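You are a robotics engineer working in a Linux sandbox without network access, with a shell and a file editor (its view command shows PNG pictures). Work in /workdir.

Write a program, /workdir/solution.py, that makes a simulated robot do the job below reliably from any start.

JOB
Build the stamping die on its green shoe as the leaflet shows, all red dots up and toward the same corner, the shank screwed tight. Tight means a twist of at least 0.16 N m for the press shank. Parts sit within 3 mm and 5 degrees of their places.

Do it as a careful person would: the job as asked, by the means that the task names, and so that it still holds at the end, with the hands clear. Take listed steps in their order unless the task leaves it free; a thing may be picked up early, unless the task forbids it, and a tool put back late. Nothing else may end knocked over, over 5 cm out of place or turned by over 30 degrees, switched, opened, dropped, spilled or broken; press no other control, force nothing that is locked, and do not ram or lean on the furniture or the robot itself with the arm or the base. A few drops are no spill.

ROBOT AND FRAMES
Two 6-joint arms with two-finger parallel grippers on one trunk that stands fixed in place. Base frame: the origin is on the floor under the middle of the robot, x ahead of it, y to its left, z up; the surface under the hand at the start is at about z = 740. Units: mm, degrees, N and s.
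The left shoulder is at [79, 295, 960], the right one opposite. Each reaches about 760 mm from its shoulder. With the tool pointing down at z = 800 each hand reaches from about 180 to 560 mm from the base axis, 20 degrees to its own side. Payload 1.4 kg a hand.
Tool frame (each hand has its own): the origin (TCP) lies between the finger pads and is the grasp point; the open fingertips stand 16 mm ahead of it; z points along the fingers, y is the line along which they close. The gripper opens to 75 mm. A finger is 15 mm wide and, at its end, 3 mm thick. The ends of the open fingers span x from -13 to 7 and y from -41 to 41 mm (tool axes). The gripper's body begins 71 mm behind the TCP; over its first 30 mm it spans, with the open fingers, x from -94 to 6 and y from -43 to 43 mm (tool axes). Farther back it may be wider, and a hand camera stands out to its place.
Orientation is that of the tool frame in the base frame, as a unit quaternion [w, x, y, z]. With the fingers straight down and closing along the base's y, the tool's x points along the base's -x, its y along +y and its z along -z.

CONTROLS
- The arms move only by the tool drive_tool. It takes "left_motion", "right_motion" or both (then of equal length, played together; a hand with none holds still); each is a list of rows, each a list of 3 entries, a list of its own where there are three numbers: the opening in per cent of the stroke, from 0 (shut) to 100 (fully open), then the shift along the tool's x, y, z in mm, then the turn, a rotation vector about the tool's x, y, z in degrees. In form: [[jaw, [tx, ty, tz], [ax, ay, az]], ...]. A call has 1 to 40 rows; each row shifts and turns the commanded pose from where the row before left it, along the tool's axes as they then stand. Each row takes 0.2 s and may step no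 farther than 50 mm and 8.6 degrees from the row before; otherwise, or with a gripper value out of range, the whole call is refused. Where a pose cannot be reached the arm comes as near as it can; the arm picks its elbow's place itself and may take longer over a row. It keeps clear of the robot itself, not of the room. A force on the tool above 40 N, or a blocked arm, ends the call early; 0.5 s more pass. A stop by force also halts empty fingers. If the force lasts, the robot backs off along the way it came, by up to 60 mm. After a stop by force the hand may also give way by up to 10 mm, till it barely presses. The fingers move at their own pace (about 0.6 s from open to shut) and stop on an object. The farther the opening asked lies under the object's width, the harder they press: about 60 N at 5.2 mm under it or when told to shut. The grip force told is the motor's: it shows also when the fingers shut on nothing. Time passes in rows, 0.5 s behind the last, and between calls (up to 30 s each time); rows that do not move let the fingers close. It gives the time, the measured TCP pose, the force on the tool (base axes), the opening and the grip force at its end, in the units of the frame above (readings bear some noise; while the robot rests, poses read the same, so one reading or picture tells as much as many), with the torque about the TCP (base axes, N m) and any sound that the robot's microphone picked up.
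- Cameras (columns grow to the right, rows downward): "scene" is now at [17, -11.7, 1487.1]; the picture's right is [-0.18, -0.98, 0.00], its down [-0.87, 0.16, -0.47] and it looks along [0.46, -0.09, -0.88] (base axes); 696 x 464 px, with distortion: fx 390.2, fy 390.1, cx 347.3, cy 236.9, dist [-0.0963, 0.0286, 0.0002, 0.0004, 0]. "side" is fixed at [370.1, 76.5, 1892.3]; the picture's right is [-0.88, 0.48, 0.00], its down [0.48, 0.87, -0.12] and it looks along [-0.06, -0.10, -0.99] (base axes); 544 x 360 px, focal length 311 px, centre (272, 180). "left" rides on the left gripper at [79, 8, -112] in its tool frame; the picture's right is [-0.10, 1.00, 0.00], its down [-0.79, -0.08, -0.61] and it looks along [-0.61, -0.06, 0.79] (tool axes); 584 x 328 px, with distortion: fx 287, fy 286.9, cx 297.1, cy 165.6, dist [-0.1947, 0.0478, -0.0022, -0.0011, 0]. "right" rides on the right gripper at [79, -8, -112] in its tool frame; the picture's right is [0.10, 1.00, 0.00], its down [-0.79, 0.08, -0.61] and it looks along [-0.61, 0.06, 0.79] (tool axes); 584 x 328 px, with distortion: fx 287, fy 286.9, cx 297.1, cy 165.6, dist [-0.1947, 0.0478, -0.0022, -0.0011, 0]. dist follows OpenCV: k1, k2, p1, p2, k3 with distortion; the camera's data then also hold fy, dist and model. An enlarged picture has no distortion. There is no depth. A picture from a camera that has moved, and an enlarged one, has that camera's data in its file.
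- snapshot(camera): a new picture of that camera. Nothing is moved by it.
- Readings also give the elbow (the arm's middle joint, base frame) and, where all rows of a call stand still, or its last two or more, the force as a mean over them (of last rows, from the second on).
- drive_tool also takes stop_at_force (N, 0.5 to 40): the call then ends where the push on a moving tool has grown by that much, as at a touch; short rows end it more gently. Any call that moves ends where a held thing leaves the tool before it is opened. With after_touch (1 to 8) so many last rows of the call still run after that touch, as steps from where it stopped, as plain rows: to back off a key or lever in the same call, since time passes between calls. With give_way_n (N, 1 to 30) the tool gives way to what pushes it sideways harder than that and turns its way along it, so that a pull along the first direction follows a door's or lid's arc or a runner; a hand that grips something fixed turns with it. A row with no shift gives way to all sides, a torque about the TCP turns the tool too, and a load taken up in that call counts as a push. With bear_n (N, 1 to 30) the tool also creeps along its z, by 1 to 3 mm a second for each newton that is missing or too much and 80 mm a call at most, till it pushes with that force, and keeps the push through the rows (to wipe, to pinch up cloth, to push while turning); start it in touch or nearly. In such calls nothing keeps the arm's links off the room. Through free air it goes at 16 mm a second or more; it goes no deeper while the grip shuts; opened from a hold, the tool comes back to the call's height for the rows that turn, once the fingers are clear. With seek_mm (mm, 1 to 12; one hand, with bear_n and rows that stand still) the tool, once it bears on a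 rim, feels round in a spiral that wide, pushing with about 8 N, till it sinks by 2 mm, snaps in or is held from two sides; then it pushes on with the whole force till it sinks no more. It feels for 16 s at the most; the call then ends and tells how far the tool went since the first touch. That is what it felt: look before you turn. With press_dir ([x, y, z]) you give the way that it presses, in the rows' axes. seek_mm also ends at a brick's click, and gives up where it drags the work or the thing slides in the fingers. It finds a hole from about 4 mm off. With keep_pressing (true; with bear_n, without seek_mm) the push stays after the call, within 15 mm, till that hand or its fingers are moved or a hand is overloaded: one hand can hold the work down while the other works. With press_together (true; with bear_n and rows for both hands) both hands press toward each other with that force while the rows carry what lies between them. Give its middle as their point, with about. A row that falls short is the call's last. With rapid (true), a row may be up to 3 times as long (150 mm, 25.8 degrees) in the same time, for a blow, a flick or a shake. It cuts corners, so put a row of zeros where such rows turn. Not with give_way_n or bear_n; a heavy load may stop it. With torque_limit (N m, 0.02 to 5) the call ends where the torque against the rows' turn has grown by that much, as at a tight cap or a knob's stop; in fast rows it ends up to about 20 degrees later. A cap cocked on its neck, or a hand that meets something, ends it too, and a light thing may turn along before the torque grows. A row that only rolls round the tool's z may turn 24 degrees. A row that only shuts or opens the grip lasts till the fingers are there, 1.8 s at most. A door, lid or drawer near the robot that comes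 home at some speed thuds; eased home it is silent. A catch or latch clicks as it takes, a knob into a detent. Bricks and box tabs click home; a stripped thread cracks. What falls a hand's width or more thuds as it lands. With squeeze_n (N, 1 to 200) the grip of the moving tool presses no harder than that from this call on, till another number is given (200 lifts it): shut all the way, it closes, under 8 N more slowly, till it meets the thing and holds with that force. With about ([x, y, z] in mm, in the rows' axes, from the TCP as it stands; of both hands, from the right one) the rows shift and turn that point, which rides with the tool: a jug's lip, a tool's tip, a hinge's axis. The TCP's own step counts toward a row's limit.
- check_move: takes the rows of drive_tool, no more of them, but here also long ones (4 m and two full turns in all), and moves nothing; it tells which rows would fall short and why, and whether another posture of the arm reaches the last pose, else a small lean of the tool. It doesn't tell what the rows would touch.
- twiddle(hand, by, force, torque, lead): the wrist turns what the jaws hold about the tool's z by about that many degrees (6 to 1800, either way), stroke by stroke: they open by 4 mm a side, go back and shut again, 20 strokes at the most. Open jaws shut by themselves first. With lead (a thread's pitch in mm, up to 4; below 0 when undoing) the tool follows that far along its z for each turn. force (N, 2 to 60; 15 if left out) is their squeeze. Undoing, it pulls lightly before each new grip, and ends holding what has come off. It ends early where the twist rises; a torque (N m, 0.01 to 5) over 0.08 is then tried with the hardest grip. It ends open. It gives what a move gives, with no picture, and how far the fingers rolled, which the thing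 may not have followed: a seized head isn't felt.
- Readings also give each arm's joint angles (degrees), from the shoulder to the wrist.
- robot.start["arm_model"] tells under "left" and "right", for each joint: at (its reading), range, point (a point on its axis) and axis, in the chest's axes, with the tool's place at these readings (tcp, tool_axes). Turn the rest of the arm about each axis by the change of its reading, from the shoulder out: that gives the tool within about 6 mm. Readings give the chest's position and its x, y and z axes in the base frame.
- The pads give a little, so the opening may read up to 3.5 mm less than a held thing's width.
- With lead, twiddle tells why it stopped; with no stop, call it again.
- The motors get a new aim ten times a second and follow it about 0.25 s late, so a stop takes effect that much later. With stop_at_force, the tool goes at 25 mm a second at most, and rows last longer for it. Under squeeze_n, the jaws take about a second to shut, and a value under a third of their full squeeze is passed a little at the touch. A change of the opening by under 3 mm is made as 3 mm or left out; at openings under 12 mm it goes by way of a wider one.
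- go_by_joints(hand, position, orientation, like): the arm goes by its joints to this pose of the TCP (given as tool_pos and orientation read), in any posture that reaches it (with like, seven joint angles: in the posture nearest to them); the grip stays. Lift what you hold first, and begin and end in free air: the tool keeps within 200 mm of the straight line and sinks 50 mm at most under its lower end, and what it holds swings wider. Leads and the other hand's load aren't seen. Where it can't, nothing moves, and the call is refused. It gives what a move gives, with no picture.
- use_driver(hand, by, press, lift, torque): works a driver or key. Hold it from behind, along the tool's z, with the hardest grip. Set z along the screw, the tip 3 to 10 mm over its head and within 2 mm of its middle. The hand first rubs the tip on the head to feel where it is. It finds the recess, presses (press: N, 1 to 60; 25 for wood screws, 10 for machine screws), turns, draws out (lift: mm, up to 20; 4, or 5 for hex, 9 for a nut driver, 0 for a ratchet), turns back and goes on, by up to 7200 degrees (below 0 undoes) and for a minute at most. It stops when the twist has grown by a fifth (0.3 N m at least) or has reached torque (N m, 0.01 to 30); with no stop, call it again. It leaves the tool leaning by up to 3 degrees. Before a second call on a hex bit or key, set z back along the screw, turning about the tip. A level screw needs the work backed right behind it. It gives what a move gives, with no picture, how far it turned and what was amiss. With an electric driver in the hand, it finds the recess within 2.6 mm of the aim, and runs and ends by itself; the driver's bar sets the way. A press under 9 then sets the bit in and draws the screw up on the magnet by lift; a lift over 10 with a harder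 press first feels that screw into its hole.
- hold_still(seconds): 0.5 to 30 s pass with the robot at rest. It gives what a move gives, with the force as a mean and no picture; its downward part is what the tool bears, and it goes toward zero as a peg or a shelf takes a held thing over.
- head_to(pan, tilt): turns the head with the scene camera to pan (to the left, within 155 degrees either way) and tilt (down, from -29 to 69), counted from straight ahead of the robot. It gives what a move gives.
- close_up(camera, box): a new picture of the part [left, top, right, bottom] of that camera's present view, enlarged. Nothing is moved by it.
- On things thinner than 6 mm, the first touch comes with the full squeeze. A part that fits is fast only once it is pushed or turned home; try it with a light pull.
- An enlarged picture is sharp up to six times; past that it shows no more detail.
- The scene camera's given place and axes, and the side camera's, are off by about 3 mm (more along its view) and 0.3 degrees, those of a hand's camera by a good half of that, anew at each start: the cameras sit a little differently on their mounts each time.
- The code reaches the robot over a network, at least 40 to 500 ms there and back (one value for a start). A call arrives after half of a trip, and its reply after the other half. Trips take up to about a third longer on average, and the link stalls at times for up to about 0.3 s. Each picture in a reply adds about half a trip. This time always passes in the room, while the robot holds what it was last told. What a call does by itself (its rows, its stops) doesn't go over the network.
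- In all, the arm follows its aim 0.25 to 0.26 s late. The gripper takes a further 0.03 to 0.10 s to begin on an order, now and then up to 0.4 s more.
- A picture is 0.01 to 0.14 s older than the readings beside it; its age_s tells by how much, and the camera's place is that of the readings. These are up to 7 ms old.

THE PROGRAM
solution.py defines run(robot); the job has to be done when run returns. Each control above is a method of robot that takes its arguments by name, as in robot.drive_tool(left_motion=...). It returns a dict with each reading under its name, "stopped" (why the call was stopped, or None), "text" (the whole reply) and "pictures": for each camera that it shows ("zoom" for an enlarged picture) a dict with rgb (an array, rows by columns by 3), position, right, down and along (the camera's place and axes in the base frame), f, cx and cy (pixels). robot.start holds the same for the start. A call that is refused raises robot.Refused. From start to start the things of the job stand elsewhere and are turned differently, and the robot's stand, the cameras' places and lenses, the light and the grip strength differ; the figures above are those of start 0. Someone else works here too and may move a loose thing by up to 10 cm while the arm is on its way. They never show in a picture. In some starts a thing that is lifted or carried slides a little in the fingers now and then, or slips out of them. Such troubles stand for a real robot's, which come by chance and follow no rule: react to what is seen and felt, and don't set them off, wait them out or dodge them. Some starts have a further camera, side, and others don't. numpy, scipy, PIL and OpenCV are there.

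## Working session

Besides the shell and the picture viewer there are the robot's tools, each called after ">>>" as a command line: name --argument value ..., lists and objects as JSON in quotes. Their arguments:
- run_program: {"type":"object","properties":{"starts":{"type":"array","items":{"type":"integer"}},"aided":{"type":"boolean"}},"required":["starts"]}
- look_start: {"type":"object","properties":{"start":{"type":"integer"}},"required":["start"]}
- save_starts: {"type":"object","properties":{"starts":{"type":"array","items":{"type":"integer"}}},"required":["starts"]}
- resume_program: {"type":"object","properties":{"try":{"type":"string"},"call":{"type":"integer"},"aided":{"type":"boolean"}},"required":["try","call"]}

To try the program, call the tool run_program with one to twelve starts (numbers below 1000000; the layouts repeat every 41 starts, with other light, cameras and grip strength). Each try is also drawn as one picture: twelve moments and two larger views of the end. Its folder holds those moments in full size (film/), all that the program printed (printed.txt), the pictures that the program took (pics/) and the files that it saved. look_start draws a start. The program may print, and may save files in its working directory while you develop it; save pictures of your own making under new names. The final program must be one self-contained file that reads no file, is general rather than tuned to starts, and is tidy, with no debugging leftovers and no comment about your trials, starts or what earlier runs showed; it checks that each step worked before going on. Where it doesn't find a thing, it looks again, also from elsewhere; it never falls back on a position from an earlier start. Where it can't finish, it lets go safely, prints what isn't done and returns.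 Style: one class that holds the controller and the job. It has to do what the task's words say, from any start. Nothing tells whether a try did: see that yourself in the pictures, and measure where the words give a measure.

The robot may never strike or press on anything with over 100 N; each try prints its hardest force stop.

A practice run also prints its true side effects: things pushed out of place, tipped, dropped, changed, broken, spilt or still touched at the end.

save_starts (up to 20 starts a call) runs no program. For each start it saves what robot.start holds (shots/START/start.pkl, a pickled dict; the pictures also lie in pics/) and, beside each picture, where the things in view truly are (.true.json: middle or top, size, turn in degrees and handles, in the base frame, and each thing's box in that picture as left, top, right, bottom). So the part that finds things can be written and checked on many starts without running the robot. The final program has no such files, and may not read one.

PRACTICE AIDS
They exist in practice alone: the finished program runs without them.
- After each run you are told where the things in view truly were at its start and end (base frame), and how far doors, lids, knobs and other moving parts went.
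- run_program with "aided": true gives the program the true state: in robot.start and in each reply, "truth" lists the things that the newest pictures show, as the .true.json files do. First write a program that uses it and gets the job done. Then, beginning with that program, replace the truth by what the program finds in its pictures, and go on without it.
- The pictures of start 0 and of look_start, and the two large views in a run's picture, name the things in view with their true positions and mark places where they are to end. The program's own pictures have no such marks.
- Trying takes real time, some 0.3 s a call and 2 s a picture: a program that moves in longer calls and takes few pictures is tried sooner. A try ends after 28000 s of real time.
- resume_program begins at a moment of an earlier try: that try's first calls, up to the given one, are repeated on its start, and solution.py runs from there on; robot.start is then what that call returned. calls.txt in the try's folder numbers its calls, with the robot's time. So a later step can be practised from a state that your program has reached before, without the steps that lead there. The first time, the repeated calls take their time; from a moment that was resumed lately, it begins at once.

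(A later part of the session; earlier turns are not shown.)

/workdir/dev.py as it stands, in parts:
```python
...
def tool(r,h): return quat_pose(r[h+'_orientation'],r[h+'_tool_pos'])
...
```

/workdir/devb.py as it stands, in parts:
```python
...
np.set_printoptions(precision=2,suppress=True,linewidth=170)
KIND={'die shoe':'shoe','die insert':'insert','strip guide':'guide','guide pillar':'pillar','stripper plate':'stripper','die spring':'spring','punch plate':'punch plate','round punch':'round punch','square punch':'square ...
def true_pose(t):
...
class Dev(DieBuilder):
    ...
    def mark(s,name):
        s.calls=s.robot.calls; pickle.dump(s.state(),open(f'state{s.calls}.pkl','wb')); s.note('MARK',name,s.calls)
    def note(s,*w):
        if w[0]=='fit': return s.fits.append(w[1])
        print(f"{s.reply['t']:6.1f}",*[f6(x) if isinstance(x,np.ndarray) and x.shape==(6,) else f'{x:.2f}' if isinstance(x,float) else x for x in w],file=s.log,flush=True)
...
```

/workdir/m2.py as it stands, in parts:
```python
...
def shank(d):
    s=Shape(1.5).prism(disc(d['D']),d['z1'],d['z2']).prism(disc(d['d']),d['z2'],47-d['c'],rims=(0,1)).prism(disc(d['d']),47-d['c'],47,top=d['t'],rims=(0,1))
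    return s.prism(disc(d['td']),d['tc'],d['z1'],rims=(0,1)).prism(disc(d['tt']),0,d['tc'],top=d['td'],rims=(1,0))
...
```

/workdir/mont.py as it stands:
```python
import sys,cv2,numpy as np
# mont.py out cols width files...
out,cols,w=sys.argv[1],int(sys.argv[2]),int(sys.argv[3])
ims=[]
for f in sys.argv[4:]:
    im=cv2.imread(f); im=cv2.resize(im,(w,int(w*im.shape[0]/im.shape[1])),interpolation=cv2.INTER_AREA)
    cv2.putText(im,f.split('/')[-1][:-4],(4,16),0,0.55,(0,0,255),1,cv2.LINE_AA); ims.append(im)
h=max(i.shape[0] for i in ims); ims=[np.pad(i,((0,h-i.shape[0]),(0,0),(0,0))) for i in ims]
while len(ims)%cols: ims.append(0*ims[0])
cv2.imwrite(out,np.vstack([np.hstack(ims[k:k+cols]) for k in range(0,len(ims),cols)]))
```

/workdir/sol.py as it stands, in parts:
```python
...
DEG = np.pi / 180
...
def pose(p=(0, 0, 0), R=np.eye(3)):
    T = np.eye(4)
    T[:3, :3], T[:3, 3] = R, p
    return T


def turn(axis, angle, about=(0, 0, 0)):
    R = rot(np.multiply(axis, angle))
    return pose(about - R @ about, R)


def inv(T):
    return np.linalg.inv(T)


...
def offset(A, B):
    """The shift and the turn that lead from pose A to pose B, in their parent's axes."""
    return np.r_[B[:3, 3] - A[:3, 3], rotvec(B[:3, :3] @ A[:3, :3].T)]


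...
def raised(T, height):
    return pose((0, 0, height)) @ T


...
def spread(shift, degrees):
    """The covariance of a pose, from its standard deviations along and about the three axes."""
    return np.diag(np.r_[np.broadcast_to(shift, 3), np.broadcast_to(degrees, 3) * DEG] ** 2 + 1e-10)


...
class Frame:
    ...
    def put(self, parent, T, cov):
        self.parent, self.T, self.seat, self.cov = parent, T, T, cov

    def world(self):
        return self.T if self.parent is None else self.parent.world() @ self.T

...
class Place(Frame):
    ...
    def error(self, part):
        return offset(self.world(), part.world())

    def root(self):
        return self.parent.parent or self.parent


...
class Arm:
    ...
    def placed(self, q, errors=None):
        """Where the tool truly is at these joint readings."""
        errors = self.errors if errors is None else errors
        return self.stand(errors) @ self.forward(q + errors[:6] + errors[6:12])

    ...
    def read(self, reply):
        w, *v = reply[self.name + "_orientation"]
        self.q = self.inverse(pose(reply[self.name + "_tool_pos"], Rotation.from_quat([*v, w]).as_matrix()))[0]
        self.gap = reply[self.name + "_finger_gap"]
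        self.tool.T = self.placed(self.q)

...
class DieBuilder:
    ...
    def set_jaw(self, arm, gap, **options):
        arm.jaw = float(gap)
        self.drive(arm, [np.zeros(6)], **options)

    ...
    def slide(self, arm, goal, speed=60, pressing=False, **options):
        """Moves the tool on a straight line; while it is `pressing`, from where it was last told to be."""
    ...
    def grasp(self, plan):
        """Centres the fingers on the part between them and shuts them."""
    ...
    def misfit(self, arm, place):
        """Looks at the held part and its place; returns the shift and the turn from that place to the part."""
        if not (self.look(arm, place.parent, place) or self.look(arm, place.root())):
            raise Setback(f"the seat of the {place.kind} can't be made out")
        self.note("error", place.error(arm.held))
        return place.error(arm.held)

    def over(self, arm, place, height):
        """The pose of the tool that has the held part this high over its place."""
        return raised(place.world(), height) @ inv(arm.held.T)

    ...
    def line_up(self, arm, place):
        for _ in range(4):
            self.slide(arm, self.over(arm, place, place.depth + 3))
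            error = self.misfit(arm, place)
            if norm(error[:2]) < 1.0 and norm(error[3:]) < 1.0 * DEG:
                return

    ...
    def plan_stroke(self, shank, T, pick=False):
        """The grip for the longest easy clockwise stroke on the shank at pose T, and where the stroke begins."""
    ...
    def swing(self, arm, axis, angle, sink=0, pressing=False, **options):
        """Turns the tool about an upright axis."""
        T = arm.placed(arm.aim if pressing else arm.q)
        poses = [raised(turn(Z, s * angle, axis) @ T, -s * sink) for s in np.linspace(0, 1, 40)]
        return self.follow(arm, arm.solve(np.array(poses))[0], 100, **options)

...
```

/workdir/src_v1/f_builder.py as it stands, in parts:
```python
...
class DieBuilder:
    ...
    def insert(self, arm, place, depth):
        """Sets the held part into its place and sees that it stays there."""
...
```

```bash
cd /workdir && python lg.py runs/020_start10 626 700 170 | grep -v ' hold ' | tail -38;  python mont.py v/m.jpg 2 600 $(ls runs/020_start10/look*.jpg | tail -9 | sed -n '1p;3p;6p;9p')
```

```text
 651.9 look 164 top plate [0.86 0.93 0.91] f 356 rel [-0.22 -0.02 1.12 | -0.05 0.18 0.31] 
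 651.9 error [0.6 -1.2 11.5 | 0.0 0.1 0.1]
 653.7 . r 1 miss [-0.7 -0.3 -0.9 | 0.1 0.0 0.1] F [0.2, 0.1, -1.6] Tz 0.0 gap 25.70 58.80 
 653.7 look 165 top plate [0.86 0.9 0.86] f 351 rel [0.64 0.61 -0.39 | -0.08 -0.08 -0.30] 
 653.7 error [0.2 -0.3 8.7 | -0.0 0.1 0.3]
 653.7 MARK lined 399
 653.7 TRUTH [('top plate', [387.0, -127.0, 839.0], 106.0, 0), ('press shank', [387.0, -127.0, 872.0], -83.0, 1)]
 656.3 . r 3 miss [0.7 0.3 1.0 | -0.3 0.1 0.3] F [0.4, -0.3, 3.7] Tz 0.0 gap 25.70 59.50 
 656.3 look 166 top plate [0.82 0.91 0.9 ] f 345 rel [0.77 -0.13 0.53 | 0.03 0.04 0.14] 
 656.3 error [0.3 -1.2 7.4 | -0.3 -0.0 0.5]
 656.3 TRUTH [('top plate', [387.0, -127.0, 839.0], 106.0, 0), ('press shank', [387.0, -127.0, 871.0], -83.0, 0)]
 659.0 . r 3 miss [0.1 -0.8 3.0 | -0.3 0.0 0.2] F [-1.0, -2.0, 3.9] Tz 0.0 gap 25.70 58.40 
 659.0 look 167 top plate [0.85 0.9 0.88] f 346 rel [0.52 0.11 0.43 | 0.03 0.04 0.06] 
 659.0 error [0.3 -1.3 7.4 | -0.3 -0.0 0.1]
 659.0 TRUTH [('top plate', [387.0, -127.0, 839.0], 106.0, 0), ('press shank', [387.0, -127.0, 871.0], -83.0, 0)]
 661.4 . r 2 miss [0.2 -1.2 5.1 | -0.4 -0.1 -0.0] F [-0.4, -0.8, 8.3] Tz 0.1 gap 25.70 58.90 
 661.4 look 168 top plate [0.83 0.91 0.91] f 348 rel [-0.03 0.02 0.23 | 0.02 0.01 0.14] 
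 661.4 error [0.2 -1.2 7.4 | -0.1 0.0 0.1]
 661.4 TRUTH [('top plate', [387.0, -127.0, 839.0], 106.0, 0), ('press shank', [387.0, -127.0, 871.0], -83.0, 0)]
 663.9 . r 2 miss [-0.5 -1.8 6.8 | -0.4 -0.5 0.1] F [1.4, 1.9, 13.0] Tz -0.0 gap 25.70 59.30 
 663.9 look 169 top plate [0.84 0.88 0.92] f 347 rel [-1.08 0.29 0.01 | 0.06 -0.02 -0.19] 
 663.9 error [0.1 -0.6 7.0 | -0.2 -0.6 -0.0]
 663.9 TRUTH [('top plate', [387.0, -127.0, 839.0], 106.0, 0), ('press shank', [387.0, -127.0, 871.0], -83.0, 0)]
 663.9 MARK down 412
 668.2 . r 12 miss [-1.7 -2.3 6.8 | -0.6 0.0 0.9] F [1.5, -0.2, 10.7] Tz 0.0 gap 25.70 59.10 
 668.2 look 170 top plate [0.83 0.91 0.99] f 289 rel [-1.80 0.73 -0.69 | -0.14 0.01 0.22] 
 668.2 error [-0.0 -0.1 6.3 | -0.1 0.1 -59.1]
 668.2 TRUTH [('top plate', [386.0, -127.0, 839.0], 106.0, 1), ('press shank', [386.0, -127.0, 870.0], -142.0, 1)]
 672.7 . r 12 miss [-2.6 -0.5 7.0 | 0.1 0.6 0.4] F [0.2, -0.6, 9.8] Tz 0.0 gap 25.70 59.30 
 672.7 look 171 top plate [0.85 0.94 0.99] f 299 rel [0.81 0.90 -0.32 | 0.03 -0.08 -0.28] 
 672.7 error [-0.1 -0.2 6.1 | 0.1 0.4 -119.7]
 672.7 TRUTH [('top plate', [386.0, -127.0, 839.0], 106.0, 0), ('press shank', [386.0, -127.0, 870.0], 157.0, 0)]
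 677.2 . r 12 miss [-1.8 0.9 7.0 | 0.7 -0.1 0.4] F [1.7, -0.3, 13.3] Tz 0.1 gap 25.70 58.40 
 677.2 look 172 top plate [0.81 0.92 0.99] f 340 rel [-0.30 0.35 0.92 | 0.36 -0.27 -0.69] 
 677.2 error [-0.1 1.1 6.3 | 1.3 0.9 -179.8]
 677.2 TRUTH [('top plate', [386.0, -127.0, 839.0], 106.0, 1), ('press shank', [386.0, -127.0, 870.0], 97.0, 1)]
 677.2 MARK swung 421
```

View /workdir/v/m.jpg

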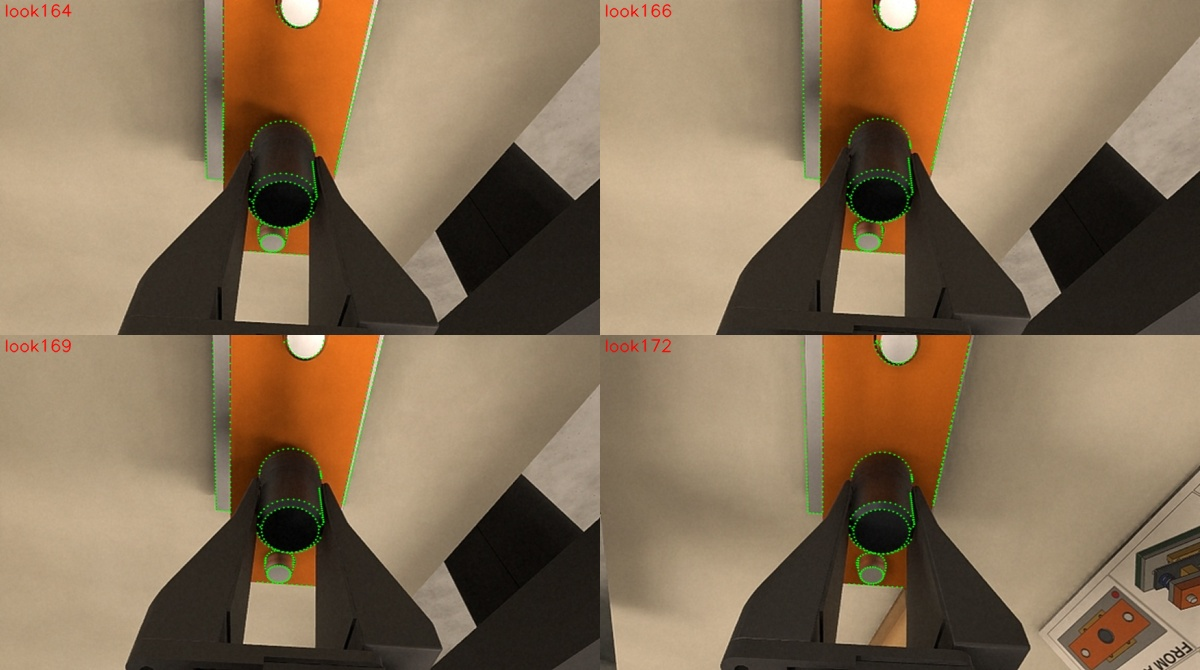

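```bash
cd /workdir && cat > solution.py <<'E'
import sys
sys.path.insert(0,'/workdir')
from devb import *
def run(robot):
    b=Dev(robot,'020_start10/state421.pkl')
    try:
        arm=b.right; place=b.places[-1]; shank=b.shank; root=b.shoe
        def truth():
            r=b.robot.snapshot(camera='right')
            b.note('TRUTH',[(t['name'][-5:],t['centre'],t['yaw'],t['tilt']) for t in r['truth'] if t['name'] in('press shank','top plate','die shoe')])
            return r
        print([t for t in truth()['truth'] if t['name']=='press shank'])
        plan=b.plan_stroke(shank,shank.world())
        b.note('stroke',plan.cost,plan.sweep/DEG)
        grip=inv(shank.T); sweep=np.pi
        for k in range(10):
            h=place.error(shank)[2]
            if h<1.3: break
            arm.held=None
            shank.put(root,inv(root.T)@raised(place.world(),h),spread((.5,.5,.7),(1,1,1)))
            b.set_jaw(arm,37)
            axis=place.world()[:3,3]
            b.swing(arm,axis,sweep)
            p=SimpleNamespace(arm=arm,part=shank,grip=grip,width=25)
            b.grasp(p); b.note('h',place.error(shank))
            ok=b.swing(arm,axis,-sweep,2,torque_limit=0.15)
            b.misfit(arm,place); truth(); b.mark('s')
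            if not ok: break
    except Exception: b.note(traceback.format_exc()); print('EXC')
E
```

```text
(no output)
```

>>> resume_program --try "020_start10" --call 421 --aided true

```text
start 10: the program ran to its end; ended at 820 s after 70 calls; force stops 0; side effects: sd shank is still touched; picture: runs/021_start10/film.png
truly, at the start (base frame, mm): die shoe middle [387.0, -126.0, 756.0], turned -75.0 degrees; die insert middle [259.0, -221.0, 750.0], turned -174.0 degrees; guide pillar middle [506.0, -324.0, 802.0], turned -90.0 degrees; strip guide middle [502.0, -111.0, 747.0], turned 49.0 degrees; die spring middle [432.0, -286.0, 756.0], turned 64.0 degrees; guide pillar middle [506.0, -374.0, 802.0], turned -90.0 degrees; strip guide middle [387.0, 12.0, 747.0], turned 160.0 degrees; die spring middle [263.0, -343.0, 756.0], turned -23.0 degrees; stripper plate middle [293.0, 174.0, 744.0], turned -62.0 degrees; punch plate middle [417.0, 131.0, 746.0], turned 77.0 degrees; round punch middle [506.0, -424.0, 775.0], turned -90.0 degrees; square punch middle [517.0, -196.0, 769.0], turned 84.0 degrees; top plate middle [542.0, 75.0, 749.0], turned 90.0 degrees; press shank middle [350.0, -310.0, 753.0], turned 91.0 degrees; shank rest middle [380.0, -440.0, 745.0], turned -90.0 degrees; tool block middle [506.0, -399.0, 755.0], turned -90.0 degrees
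truly, at the end (base frame, mm): die shoe middle [387.0, -126.0, 756.0], turned -75.0 degrees; guide pillar middle [403.0, -182.0, 802.0], turned -73.0 degrees; strip guide middle [359.0, -133.0, 771.0], turned 105.0 degrees; guide pillar middle [372.0, -70.0, 802.0], turned -75.0 degrees; stripper plate middle [387.0, -126.0, 782.0], turned -75.0 degrees; punch plate middle [388.0, -126.0, 824.0], turned -75.0 degrees; top plate middle [388.0, -125.0, 839.0], turned 106.0 degrees; press shank middle [388.0, -125.0, 865.0], turned -70.0 degrees; tool block middle [506.0, -399.0, 755.0], turned -90.0 degrees; shank rest middle [384.0, -442.0, 745.0], turned -90.0 degrees; leaflet middle [743.0, -93.0, 873.0], turned -88.0 degrees
[{'name': 'press shank', 'centre': [386.0, -127.0, 870.0], 'size': [28.0, 28.0, 47.0], 'yaw': 97.0, 'tilt': 1, 'foot_top_z': [846.0, 894.0]}]
```

```bash
cd /workdir && python lg.py runs/021_start10 670 900 150 | grep -v ' hold \| look \|MARK' | grep -v ' r 1 ' | sed 's/gap.*\(5[89]\|60\)\...//' | tail -42; ls runs/021_start10/state*
```

```text
 677.2 TRUTH [(' shoe', [387.0, -126.0, 756.0], -75.0, 0), ('plate', [386.0, -127.0, 839.0], 106.0, 1), ('shank', [386.0, -127.0, 870.0], 97.0, 1)]
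 677.2 stroke 1.37 180.00
 687.2 . r 29 miss [0.2 -1.1 -0.1 | -0.2 -0.0 -0.4] F [0.4, 1.0, -0.8] Tz -0.0 gap 36.70 0.10 
 689.3 . r 3 miss [-0.1 0.1 -0.3 | 0.1 -0.1 0.3] F [0.8, 0.5, 0.4] Tz -0.0 gap 36.70 0.10 
 691.3 h [0.15 -0.38 5.70 | -0.10 -0.26 -0.47]
 697.9 . r 29 miss [-1.5 0.9 1.5 | 0.3 0.6 0.5] F [0.1, 0.7, 2.0] Tz 0.0  
 697.9 error [-0.1 1.1 5.8 | -0.1 1.1 -178.5]
 697.9 TRUTH [(' shoe', [387.0, -126.0, 756.0], -75.0, 0), ('plate', [387.0, -126.0, 839.0], 105.0, 0), ('shank', [387.0, -126.0, 869.0], -83.0, 0)]
 706.9 . r 29 miss [1.6 -0.3 -1.8 | -0.3 -0.5 -0.6] F [-0.1, 0.3, 0.7] Tz -0.0 gap 36.70 0.20 
 708.9 . r 2 miss [0.3 -1.0 -0.8 | -0.2 -0.1 0.5] F [0.0, 0.9, -0.7] Tz -0.0 gap 36.70 0.10 
 712.5 h [0.07 0.38 4.91 | -0.40 -0.81 0.06]
 719.1 . r 29 miss [-0.5 1.4 1.1 | 0.3 0.3 0.7] F [0.6, -0.4, 2.4] Tz 0.0  
 719.1 error [-0.1 0.8 4.9 | -0.2 1.0 -179.2]
 719.1 TRUTH [(' shoe', [387.0, -126.0, 756.0], -75.0, 0), ('plate', [387.0, -126.0, 839.0], 105.0, 0), ('shank', [387.0, -126.0, 868.0], 98.0, 0)]
 727.9 . r 29 miss [0.8 0.2 -0.5 | -0.5 0.2 -0.9] F [2.8, 0.7, -0.4] Tz -0.0 gap 36.70 0.00 
 731.5 h [-0.49 0.31 4.17 | -0.37 -0.80 0.41]
 738.1 . r 29 miss [-2.5 0.8 1.6 | 0.4 0.5 0.8] F [-1.0, 0.6, 2.4] Tz 0.0  
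 738.1 error [-0.2 0.8 4.4 | -0.5 1.2 -179.1]
 738.1 TRUTH [(' shoe', [387.0, -126.0, 756.0], -75.0, 0), ('plate', [388.0, -126.0, 839.0], 105.0, 0), ('shank', [388.0, -126.0, 868.0], -81.0, 0)]
 747.1 . r 29 miss [1.5 -0.5 -2.4 | -0.1 -0.1 -0.8] F [1.2, 0.6, -1.2] Tz -0.0 gap 36.70 0.00 
 750.8 h [0.41 -0.53 3.70 | 0.13 -0.85 0.76]
 757.4 . r 29 miss [-3.8 1.6 1.0 | 0.1 0.7 0.6] F [0.2, -1.1, 5.6] Tz 0.0  
 757.4 error [-0.2 0.5 3.2 | -0.6 0.5 -178.8]
 757.4 TRUTH [(' shoe', [387.0, -126.0, 756.0], -75.0, 0), ('plate', [388.0, -125.0, 839.0], 105.0, 0), ('shank', [388.0, -125.0, 867.0], 100.0, 0)]
 766.5 . r 29 miss [-0.4 -2.1 -1.8 | -0.3 0.3 -0.3] F [-0.7, -0.1, 0.0] Tz 0.0 gap 36.70 0.00 
 768.4 . r 2 miss [1.6 0.5 0.6 | 0.1 -0.4 0.2] F [-0.9, 0.1, -0.8] Tz 0.0 gap 36.70 0.00 
 770.3 h [0.55 -0.37 2.86 | -0.12 -0.51 0.53]
 776.9 . r 29 miss [-2.8 -0.2 1.3 | 0.1 0.4 0.4] F [-2.9, -0.8, 0.9] Tz 0.1  
 776.9 error [-0.1 0.3 2.4 | -0.1 0.8 -179.2]
 776.9 TRUTH [(' shoe', [387.0, -126.0, 756.0], -75.0, 0), ('plate', [387.0, -126.0, 839.0], 105.0, 0), ('shank', [387.0, -126.0, 866.0], -79.0, 0)]
 785.8 . r 29 miss [3.1 1.2 -0.2 | 0.0 -0.5 -0.6] F [0.6, 0.9, -0.3] Tz -0.0 gap 36.70 0.00 
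 791.3 h [0.17 0.11 1.93 | -0.15 -1.09 0.59]
 797.9 . r 29 miss [-2.2 0.0 1.2 | 0.1 0.1 0.1] F [1.0, -0.3, 3.2] Tz 0.1  
 797.9 error [-0.2 0.7 1.6 | -0.5 0.7 -179.4]
 797.9 TRUTH [(' shoe', [387.0, -126.0, 756.0], -75.0, 0), ('plate', [387.0, -125.0, 839.0], 105.0, 0), ('shank', [388.0, -125.0, 865.0], 101.0, 0)]
 806.9 . r 29 miss [-1.2 0.4 -1.6 | -0.3 0.0 -0.3] F [1.9, 1.1, -0.6] Tz -0.0 gap 36.70 0.10 
 808.8 . r 2 miss [1.3 0.2 1.7 | 0.0 -0.2 -0.1] F [-0.6, -1.4, 0.5] Tz -0.0 gap 36.70 0.10 
 812.5 h [0.44 -0.13 1.20 | -0.08 -0.68 -0.05]
 818.9 . r 29 miss [-3.1 0.8 1.9 | 0.4 0.9 9.3] F [-0.8, -1.7, -0.9] Tz -0.1  stopped in row 28 (right hand): the torque grew by the am
 818.9 error [0.4 -0.7 -0.5 | -1.6 0.8 -171.7]
 818.9 TRUTH [(' shoe', [387.0, -126.0, 756.0], -75.0, 0), ('plate', [388.0, -125.0, 839.0], 106.0, 1), ('shank', [388.0, -125.0, 865.0], -70.0, 1)]

runs/021_start10/state431.pkl
runs/021_start10/state442.pkl
runs/021_start10/state451.pkl
runs/021_start10/state460.pkl
runs/021_start10/state469.pkl
runs/021_start10/state480.pkl
runs/021_start10/state491.pkl
```

```bash
cd /workdir && grep -h 'torque grew' runs/021_start10/log.txt | cut -c100-400; cat > solution.py <<'E'
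import sys
sys.path.insert(0,'/workdir')
from devb import *
def run(robot):
    b=Dev(robot,'021_start10/state491.pkl')
    try:
        arm=b.right; place=b.places[-1]; shank=b.shank; root=b.shoe
        axis=place.world()[:3,3]; T0=arm.tool.T
        def truth(k):
            tq=b.reply['right_wrist_torque']; F=b.reply['right_wrist_force']; snd=[l for l in b.reply['text'].split('\n') if 'sound' in l or 'hear' in l]
            b.misfit(arm,place)
            r=b.robot.snapshot(camera='right')
            print(k,'tool %.2f'%(offset(T0,arm.tool.T)[5]/DEG),'Tz',tq[2],'Fz',F[2],[(t['yaw']) for n in('press shank','top plate','die shoe') for t in r['truth'] if t['name']==n],'plate seen %.2f'%(offset(np.eye(4),place.parent.T)[5]/DEG),snd)
        truth(0)
        for k in range(1,9):
            b.swing(arm,axis,-1.5*DEG,0,True); truth(-1.5*k)
        for k in range(1,11):
            b.swing(arm,axis,1.5*DEG,0,True); truth(-12+1.5*k)
    except Exception: b.note(traceback.format_exc()); print('EXC')
E
```

```text
.00 stopped in row 28 (right hand): the torque grew by the amount asked; the commanded pose is now the measured one
```

>>> resume_program --try "021_start10" --call 491 --aided true

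```text
start 10: the program ran to its end; ended at 862 s after 56 calls; force stops 0; side effects: sd shank is still touched; picture: runs/022_start10/film.png
truly, at the start (base frame, mm): die shoe middle [387.0, -126.0, 756.0], turned -75.0 degrees; die insert middle [259.0, -221.0, 750.0], turned -174.0 degrees; guide pillar middle [506.0, -324.0, 802.0], turned -90.0 degrees; strip guide middle [502.0, -111.0, 747.0], turned 49.0 degrees; die spring middle [432.0, -286.0, 756.0], turned 64.0 degrees; guide pillar middle [506.0, -374.0, 802.0], turned -90.0 degrees; strip guide middle [387.0, 12.0, 747.0], turned 160.0 degrees; die spring middle [263.0, -343.0, 756.0], turned -23.0 degrees; stripper plate middle [293.0, 174.0, 744.0], turned -62.0 degrees; punch plate middle [417.0, 131.0, 746.0], turned 77.0 degrees; round punch middle [506.0, -424.0, 775.0], turned -90.0 degrees; square punch middle [517.0, -196.0, 769.0], turned 84.0 degrees; top plate middle [542.0, 75.0, 749.0], turned 90.0 degrees; press shank middle [350.0, -310.0, 753.0], turned 91.0 degrees; shank rest middle [380.0, -440.0, 745.0], turned -90.0 degrees; tool block middle [506.0, -399.0, 755.0], turned -90.0 degrees
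truly, at the end (base frame, mm): die shoe middle [387.0, -126.0, 756.0], turned -75.0 degrees; guide pillar middle [405.0, -181.0, 802.0], turned -72.0 degrees; strip guide middle [359.0, -133.0, 771.0], turned 105.0 degrees; guide pillar middle [371.0, -70.0, 802.0], turned -75.0 degrees; stripper plate middle [387.0, -126.0, 782.0], turned -74.0 degrees; punch plate middle [388.0, -126.0, 824.0], turned -73.0 degrees; top plate middle [388.0, -125.0, 839.0], turned 108.0 degrees; press shank middle [389.0, -125.0, 865.0], turned -68.0 degrees; tool block middle [506.0, -399.0, 755.0], turned -90.0 degrees; shank rest middle [384.0, -442.0, 745.0], turned -90.0 degrees; leaflet middle [743.0, -93.0, 873.0], turned -88.0 degrees
0 tool 0.04 Tz -0.09 Fz -0.9 [-70.0, 106.0, -75.0] plate seen -178.96 []
-1.5 tool -0.18 Tz 0.06 Fz 1.2 [-70.0, 106.0, -75.0] plate seen -179.08 []
-3.0 tool -1.20 Tz 0.11 Fz 2.0 [-71.0, 105.0, -75.0] plate seen -179.85 []
-4.5 tool -2.34 Tz 0.15 Fz 0.7 [-72.0, 105.0, -75.0] plate seen 179.92 []
-6.0 tool -3.54 Tz 0.21 Fz 0.8 [-73.0, 104.0, -75.0] plate seen 179.68 []
-7.5 tool -5.19 Tz 0.16 Fz 0.4 [-75.0, 103.0, -75.0] plate seen 179.11 []
-9.0 tool -6.61 Tz 0.21 Fz 0.7 [-77.0, 103.0, -75.0] plate seen 179.10 []
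-10.5 tool -7.89 Tz 0.23 Fz -0.3 [-78.0, 103.0, -75.0] plate seen 178.67 []
-12.0 tool -9.11 Tz 0.25 Fz 1.4 [-79.0, 103.0, -75.0] plate seen 178.71 []
-10.5 tool -8.83 Tz 0.04 Fz 0.4 [-79.0, 103.0, -75.0] plate seen 179.75 []
-9.0 tool -8.54 Tz -0.08 Fz 0.0 [-79.0, 103.0, -75.0] plate seen 179.57 []
-7.5 tool -7.82 Tz -0.14 Fz 0.4 [-78.0, 104.0, -75.0] plate seen 179.79 []
-6.0 tool -6.84 Tz -0.13 Fz 0.0 [-77.0, 105.0, -75.0] plate seen -179.57 []
-4.5 tool -5.50 Tz -0.21 Fz 0.1 [-75.0, 106.0, -75.0] plate seen -178.74 []
-3.0 tool -4.12 Tz -0.29 Fz 0.4 [-74.0, 107.0, -75.0] plate seen -178.05 []
-1.5 tool -2.49 Tz -0.3 Fz 0.8 [-73.0, 107.0, -75.0] plate seen -177.65 []
0.0 tool -0.92 Tz -0.24 Fz -0.7 [-71.0, 108.0, -75.0] plate seen -177.40 []
1.5 tool 0.75 Tz -0.22 Fz 1.2 [-69.0, 108.0, -75.0] plate seen -177.23 []
3.0 tool 1.99 Tz -0.18 Fz 0.0 [-68.0, 108.0, -75.0] plate seen -177.17 []
```

```bash
cd /workdir && python - <<'E'
s=open('solution.py').read()
s=s.replace('''        for k in range(1,9):
            b.swing(arm,axis,-1.5*DEG,0,True); truth(-1.5*k)
        for k in range(1,11):
            b.swing(arm,axis,1.5*DEG,0,True); truth(-12+1.5*k)
''','''        b.set_jaw(arm,37); b.swing(arm,axis,70*DEG); b.slide(arm,turn(Z,70*DEG,axis)@T0); b.set_jaw(arm,0); T0=arm.tool.T
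        shank.put(arm.tool,inv(arm.tool.T)@shank.world()@turn(Z,0),IN_FINGERS)
        for k in range(1,14):
            b.swing(arm,axis,-5*DEG,0,True); truth(-5*k)
''').replace("b.set_jaw(arm,37)","arm.held=None; b.set_jaw(arm,37)").replace("T0=arm.tool.T\n        shank.put(arm.tool,inv(arm.tool.T)@shank.world()@turn(Z,0),IN_FINGERS)","T0=arm.tool.T; arm.held=shank")
open('solution.py','w').write(s)
E
```

```text
(no output)
```

>>> resume_program --try "021_start10" --call 491 --aided true

```text
start 10: the program ran to its end; ended at 864 s after 45 calls; force stops 0; side effects: sd shank is still touched; picture: runs/023_start10/film.png
truly, at the start (base frame, mm): die shoe middle [387.0, -126.0, 756.0], turned -75.0 degrees; die insert middle [259.0, -221.0, 750.0], turned -174.0 degrees; guide pillar middle [506.0, -324.0, 802.0], turned -90.0 degrees; strip guide middle [502.0, -111.0, 747.0], turned 49.0 degrees; die spring middle [432.0, -286.0, 756.0], turned 64.0 degrees; guide pillar middle [506.0, -374.0, 802.0], turned -90.0 degrees; strip guide middle [387.0, 12.0, 747.0], turned 160.0 degrees; die spring middle [263.0, -343.0, 756.0], turned -23.0 degrees; stripper plate middle [293.0, 174.0, 744.0], turned -62.0 degrees; punch plate middle [417.0, 131.0, 746.0], turned 77.0 degrees; round punch middle [506.0, -424.0, 775.0], turned -90.0 degrees; square punch middle [517.0, -196.0, 769.0], turned 84.0 degrees; top plate middle [542.0, 75.0, 749.0], turned 90.0 degrees; press shank middle [350.0, -310.0, 753.0], turned 91.0 degrees; shank rest middle [380.0, -440.0, 745.0], turned -90.0 degrees; tool block middle [506.0, -399.0, 755.0], turned -90.0 degrees
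truly, at the end (base frame, mm): die shoe middle [387.0, -126.0, 756.0], turned -75.0 degrees; guide pillar middle [400.0, -182.0, 802.0], turned -70.0 degrees; strip guide middle [359.0, -133.0, 771.0], turned 105.0 degrees; guide pillar middle [375.0, -69.0, 802.0], turned -73.0 degrees; stripper plate middle [387.0, -126.0, 782.0], turned -76.0 degrees; punch plate middle [387.0, -126.0, 824.0], turned -79.0 degrees; top plate middle [387.0, -125.0, 839.0], turned 100.0 degrees; press shank middle [387.0, -125.0, 865.0], turned -89.0 degrees; tool block middle [506.0, -399.0, 755.0], turned -90.0 degrees; shank rest middle [384.0, -442.0, 745.0], turned -90.0 degrees; leaflet middle [743.0, -93.0, 873.0], turned -88.0 degrees
0 tool 0.04 Tz -0.09 Fz -0.9 [-70.0, 106.0, -75.0] plate seen -178.97 []
-5 tool -3.06 Tz 0.2 Fz 0.8 [-73.0, 104.0, -75.0] plate seen 178.93 []
-10 tool -7.80 Tz 0.25 Fz -0.8 [-78.0, 103.0, -75.0] plate seen 178.06 []
-15 tool -12.40 Tz 0.26 Fz -0.1 [-83.0, 102.0, -75.0] plate seen 177.68 []
-20 tool -17.07 Tz 0.38 Fz 0.6 [-87.0, 101.0, -75.0] plate seen 176.87 []
-25 tool -20.62 Tz 0.6 Fz 1.2 [-88.0, 101.0, -75.0] plate seen 176.53 []
-30 tool -26.53 Tz 0.48 Fz 0.4 [-88.0, 101.0, -75.0] plate seen 176.61 []
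-35 tool -30.71 Tz 0.63 Fz -0.5 [-88.0, 101.0, -75.0] plate seen 176.68 []
-40 tool -34.87 Tz 0.76 Fz 0.2 [-88.0, 101.0, -75.0] plate seen 176.53 []
-45 tool -40.61 Tz 0.62 Fz 0.1 [-88.0, 101.0, -75.0] plate seen 175.93 []
-50 tool -46.55 Tz 0.51 Fz 0.4 [-88.0, 101.0, -75.0] plate seen 175.59 []
-55 tool -50.49 Tz 0.65 Fz -0.5 [-88.0, 100.0, -75.0] plate seen 175.67 []
-60 tool -54.89 Tz 0.78 Fz -0.7 [-89.0, 100.0, -75.0] plate seen 175.63 []
-65 tool -60.94 Tz 0.54 Fz 0.0 [-89.0, 100.0, -75.0] plate seen 176.17 []
```

```bash
cd /workdir && cat > solution.py <<'E'
import sys
sys.path.insert(0,'/workdir')
from devb import *
def run(robot):
    b=Dev(robot,'020_start10/state399.pkl')
    try:
        arm=b.right; place=b.places[-1]; shank=b.shank; root=b.shoe
        def truth(k):
            lag=b.lag(arm); F=b.reply['right_wrist_force']
            e=b.misfit(arm,place)
            r=b.robot.snapshot(camera='right'); S,P=[t for n in('press shank','top plate') for t in r['truth'] if t['name']==n]
            print('  ',k,'lagz %.1f'%lag[2],'Fz',F[2],'seen',e[:3].round(1),'true',np.subtract(S['centre'],P['centre']),S['tilt'],'plate z',P['centre'][2])
        for off,tilt in ((3.5,0),(2.2,0),(1,4),(0,0)):
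            print(off,tilt)
            b.line_up(arm,place); axis=place.world()[:3,3]+X*off
            D=pose(X*off)@turn(Y,tilt*DEG,place.world()[:3,3]+Z*7)
            b.slide(arm,D@b.over(arm,place,10)); b.misfit(arm,place)
            b.slide(arm,D@b.over(arm,place,3),20); truth('down')
            b.swing(arm,axis,-90*DEG,0.4,True); truth('turned')
            b.slide(arm,raised(arm.placed(arm.aim),8),20,pressing=True); truth('pull')
            b.slide(arm,raised(arm.placed(arm.aim),-5),20,pressing=True)
            b.swing(arm,axis,110*DEG,-0.4,True)
            b.slide(arm,raised(arm.placed(arm.aim),8),20,pressing=True); truth('off')
    except Exception: b.note(traceback.format_exc()); print('EXC')
E
```

```text
(no output)
```

>>> resume_program --try "020_start10" --call 399 --aided true

```text
start 10: the program ran to its end; ended at 763 s after 82 calls; force stops 0; side effects: sd shank is still touched; picture: runs/024_start10/film.png
truly, at the start (base frame, mm): die shoe middle [387.0, -126.0, 756.0], turned -75.0 degrees; die insert middle [259.0, -221.0, 750.0], turned -174.0 degrees; guide pillar middle [506.0, -324.0, 802.0], turned -90.0 degrees; strip guide middle [502.0, -111.0, 747.0], turned 49.0 degrees; die spring middle [432.0, -286.0, 756.0], turned 64.0 degrees; guide pillar middle [506.0, -374.0, 802.0], turned -90.0 degrees; strip guide middle [387.0, 12.0, 747.0], turned 160.0 degrees; die spring middle [263.0, -343.0, 756.0], turned -23.0 degrees; stripper plate middle [293.0, 174.0, 744.0], turned -62.0 degrees; punch plate middle [417.0, 131.0, 746.0], turned 77.0 degrees; round punch middle [506.0, -424.0, 775.0], turned -90.0 degrees; square punch middle [517.0, -196.0, 769.0], turned 84.0 degrees; top plate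 middle [542.0, 75.0, 749.0], turned 90.0 degrees; press shank middle [350.0, -310.0, 753.0], turned 91.0 degrees; shank rest middle [380.0, -440.0, 745.0], turned -90.0 degrees; tool block middle [506.0, -399.0, 755.0], turned -90.0 degrees
truly, at the end (base frame, mm): die shoe middle [387.0, -126.0, 756.0], turned -75.0 degrees; guide pillar middle [405.0, -182.0, 802.0], turned -82.0 degrees; strip guide middle [359.0, -134.0, 771.0], turned 105.0 degrees; guide pillar middle [370.0, -72.0, 802.0], turned -81.0 degrees; strip guide middle [415.0, -119.0, 771.0], turned 105.0 degrees; stripper plate middle [387.0, -127.0, 782.0], turned -73.0 degrees; punch plate middle [387.0, -127.0, 824.0], turned -71.0 degrees; top plate middle [387.0, -127.0, 839.0], turned 109.0 degrees; press shank middle [384.0, -128.0, 877.0], turned 111.0 degrees; tool block middle [506.0, -399.0, 755.0], turned -90.0 degrees; shank rest middle [384.0, -442.0, 745.0], turned -90.0 degrees; leaflet middle [743.0, -93.0, 873.0], turned -88.0 degrees
3.5 0
   down lagz 4.0 Fz 9.4 seen [2.8 1.6 7.9] true [ 2.  2. 32.] 0 plate z 839.0
   turned lagz 3.5 Fz 7.4 seen [-0.2 -0.   6.3] true [ 0.  0. 31.] 0 plate z 839.0
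   pull lagz -2.5 Fz -4.7 seen [0.  0.1 6.3] true [ 0.  0. 31.] 0 plate z 840.0
   off lagz -1.9 Fz -1.8 seen [ 0.5  0.5 11.2] true [ 1.  0. 36.] 0 plate z 839.0
2.2 0
   down lagz 0.6 Fz 3.1 seen [0.3 0.1 6.2] true [ 1.  0. 32.] 1 plate z 839.0
   turned lagz 1.2 Fz 0.1 seen [ 0.  -0.   6.2] true [ 0.  0. 31.] 0 plate z 839.0
   pull lagz -2.5 Fz -5.6 seen [-0.1 -0.   6.4] true [ 0.  1. 31.] 1 plate z 843.0
   off lagz -0.9 Fz -2.4 seen [-0.6  0.1 16.2] true [ 0.  0. 40.] 1 plate z 839.0
1 4
   down lagz 4.3 Fz 9.7 seen [2.3 0.4 8.3] true [ 4.  1. 33.] 5 plate z 839.0
   turned lagz 4.1 Fz 8.8 seen [4.1 0.5 7.7] true [ 4. -1. 33.] 4 plate z 839.0
   pull lagz -1.4 Fz -1.3 seen [ 2.4 -0.   8.9] true [ 3. -2. 34.] 4 plate z 839.0
   off lagz -2.1 Fz -2.9 seen [ 0.9  1.2 11.9] true [ 3.  2. 37.] 4 plate z 839.0
0 0
   down lagz 2.5 Fz 4.4 seen [-0.6 -0.5  6. ] true [ 0. -3. 32.] 0 plate z 839.0
   turned lagz 3.0 Fz 5.6 seen [ 0.1 -4.2  6.4] true [-1. -5. 32.] 1 plate z 839.0
   pull lagz -0.4 Fz -1.5 seen [ 4.8  0.7 10.8] true [ 4.  0. 37.] 1 plate z 839.0
   off lagz -1.1 Fz -2.8 seen [-3.1 -0.5 13.9] true [-3. -1. 38.] 2 plate z 839.0
```

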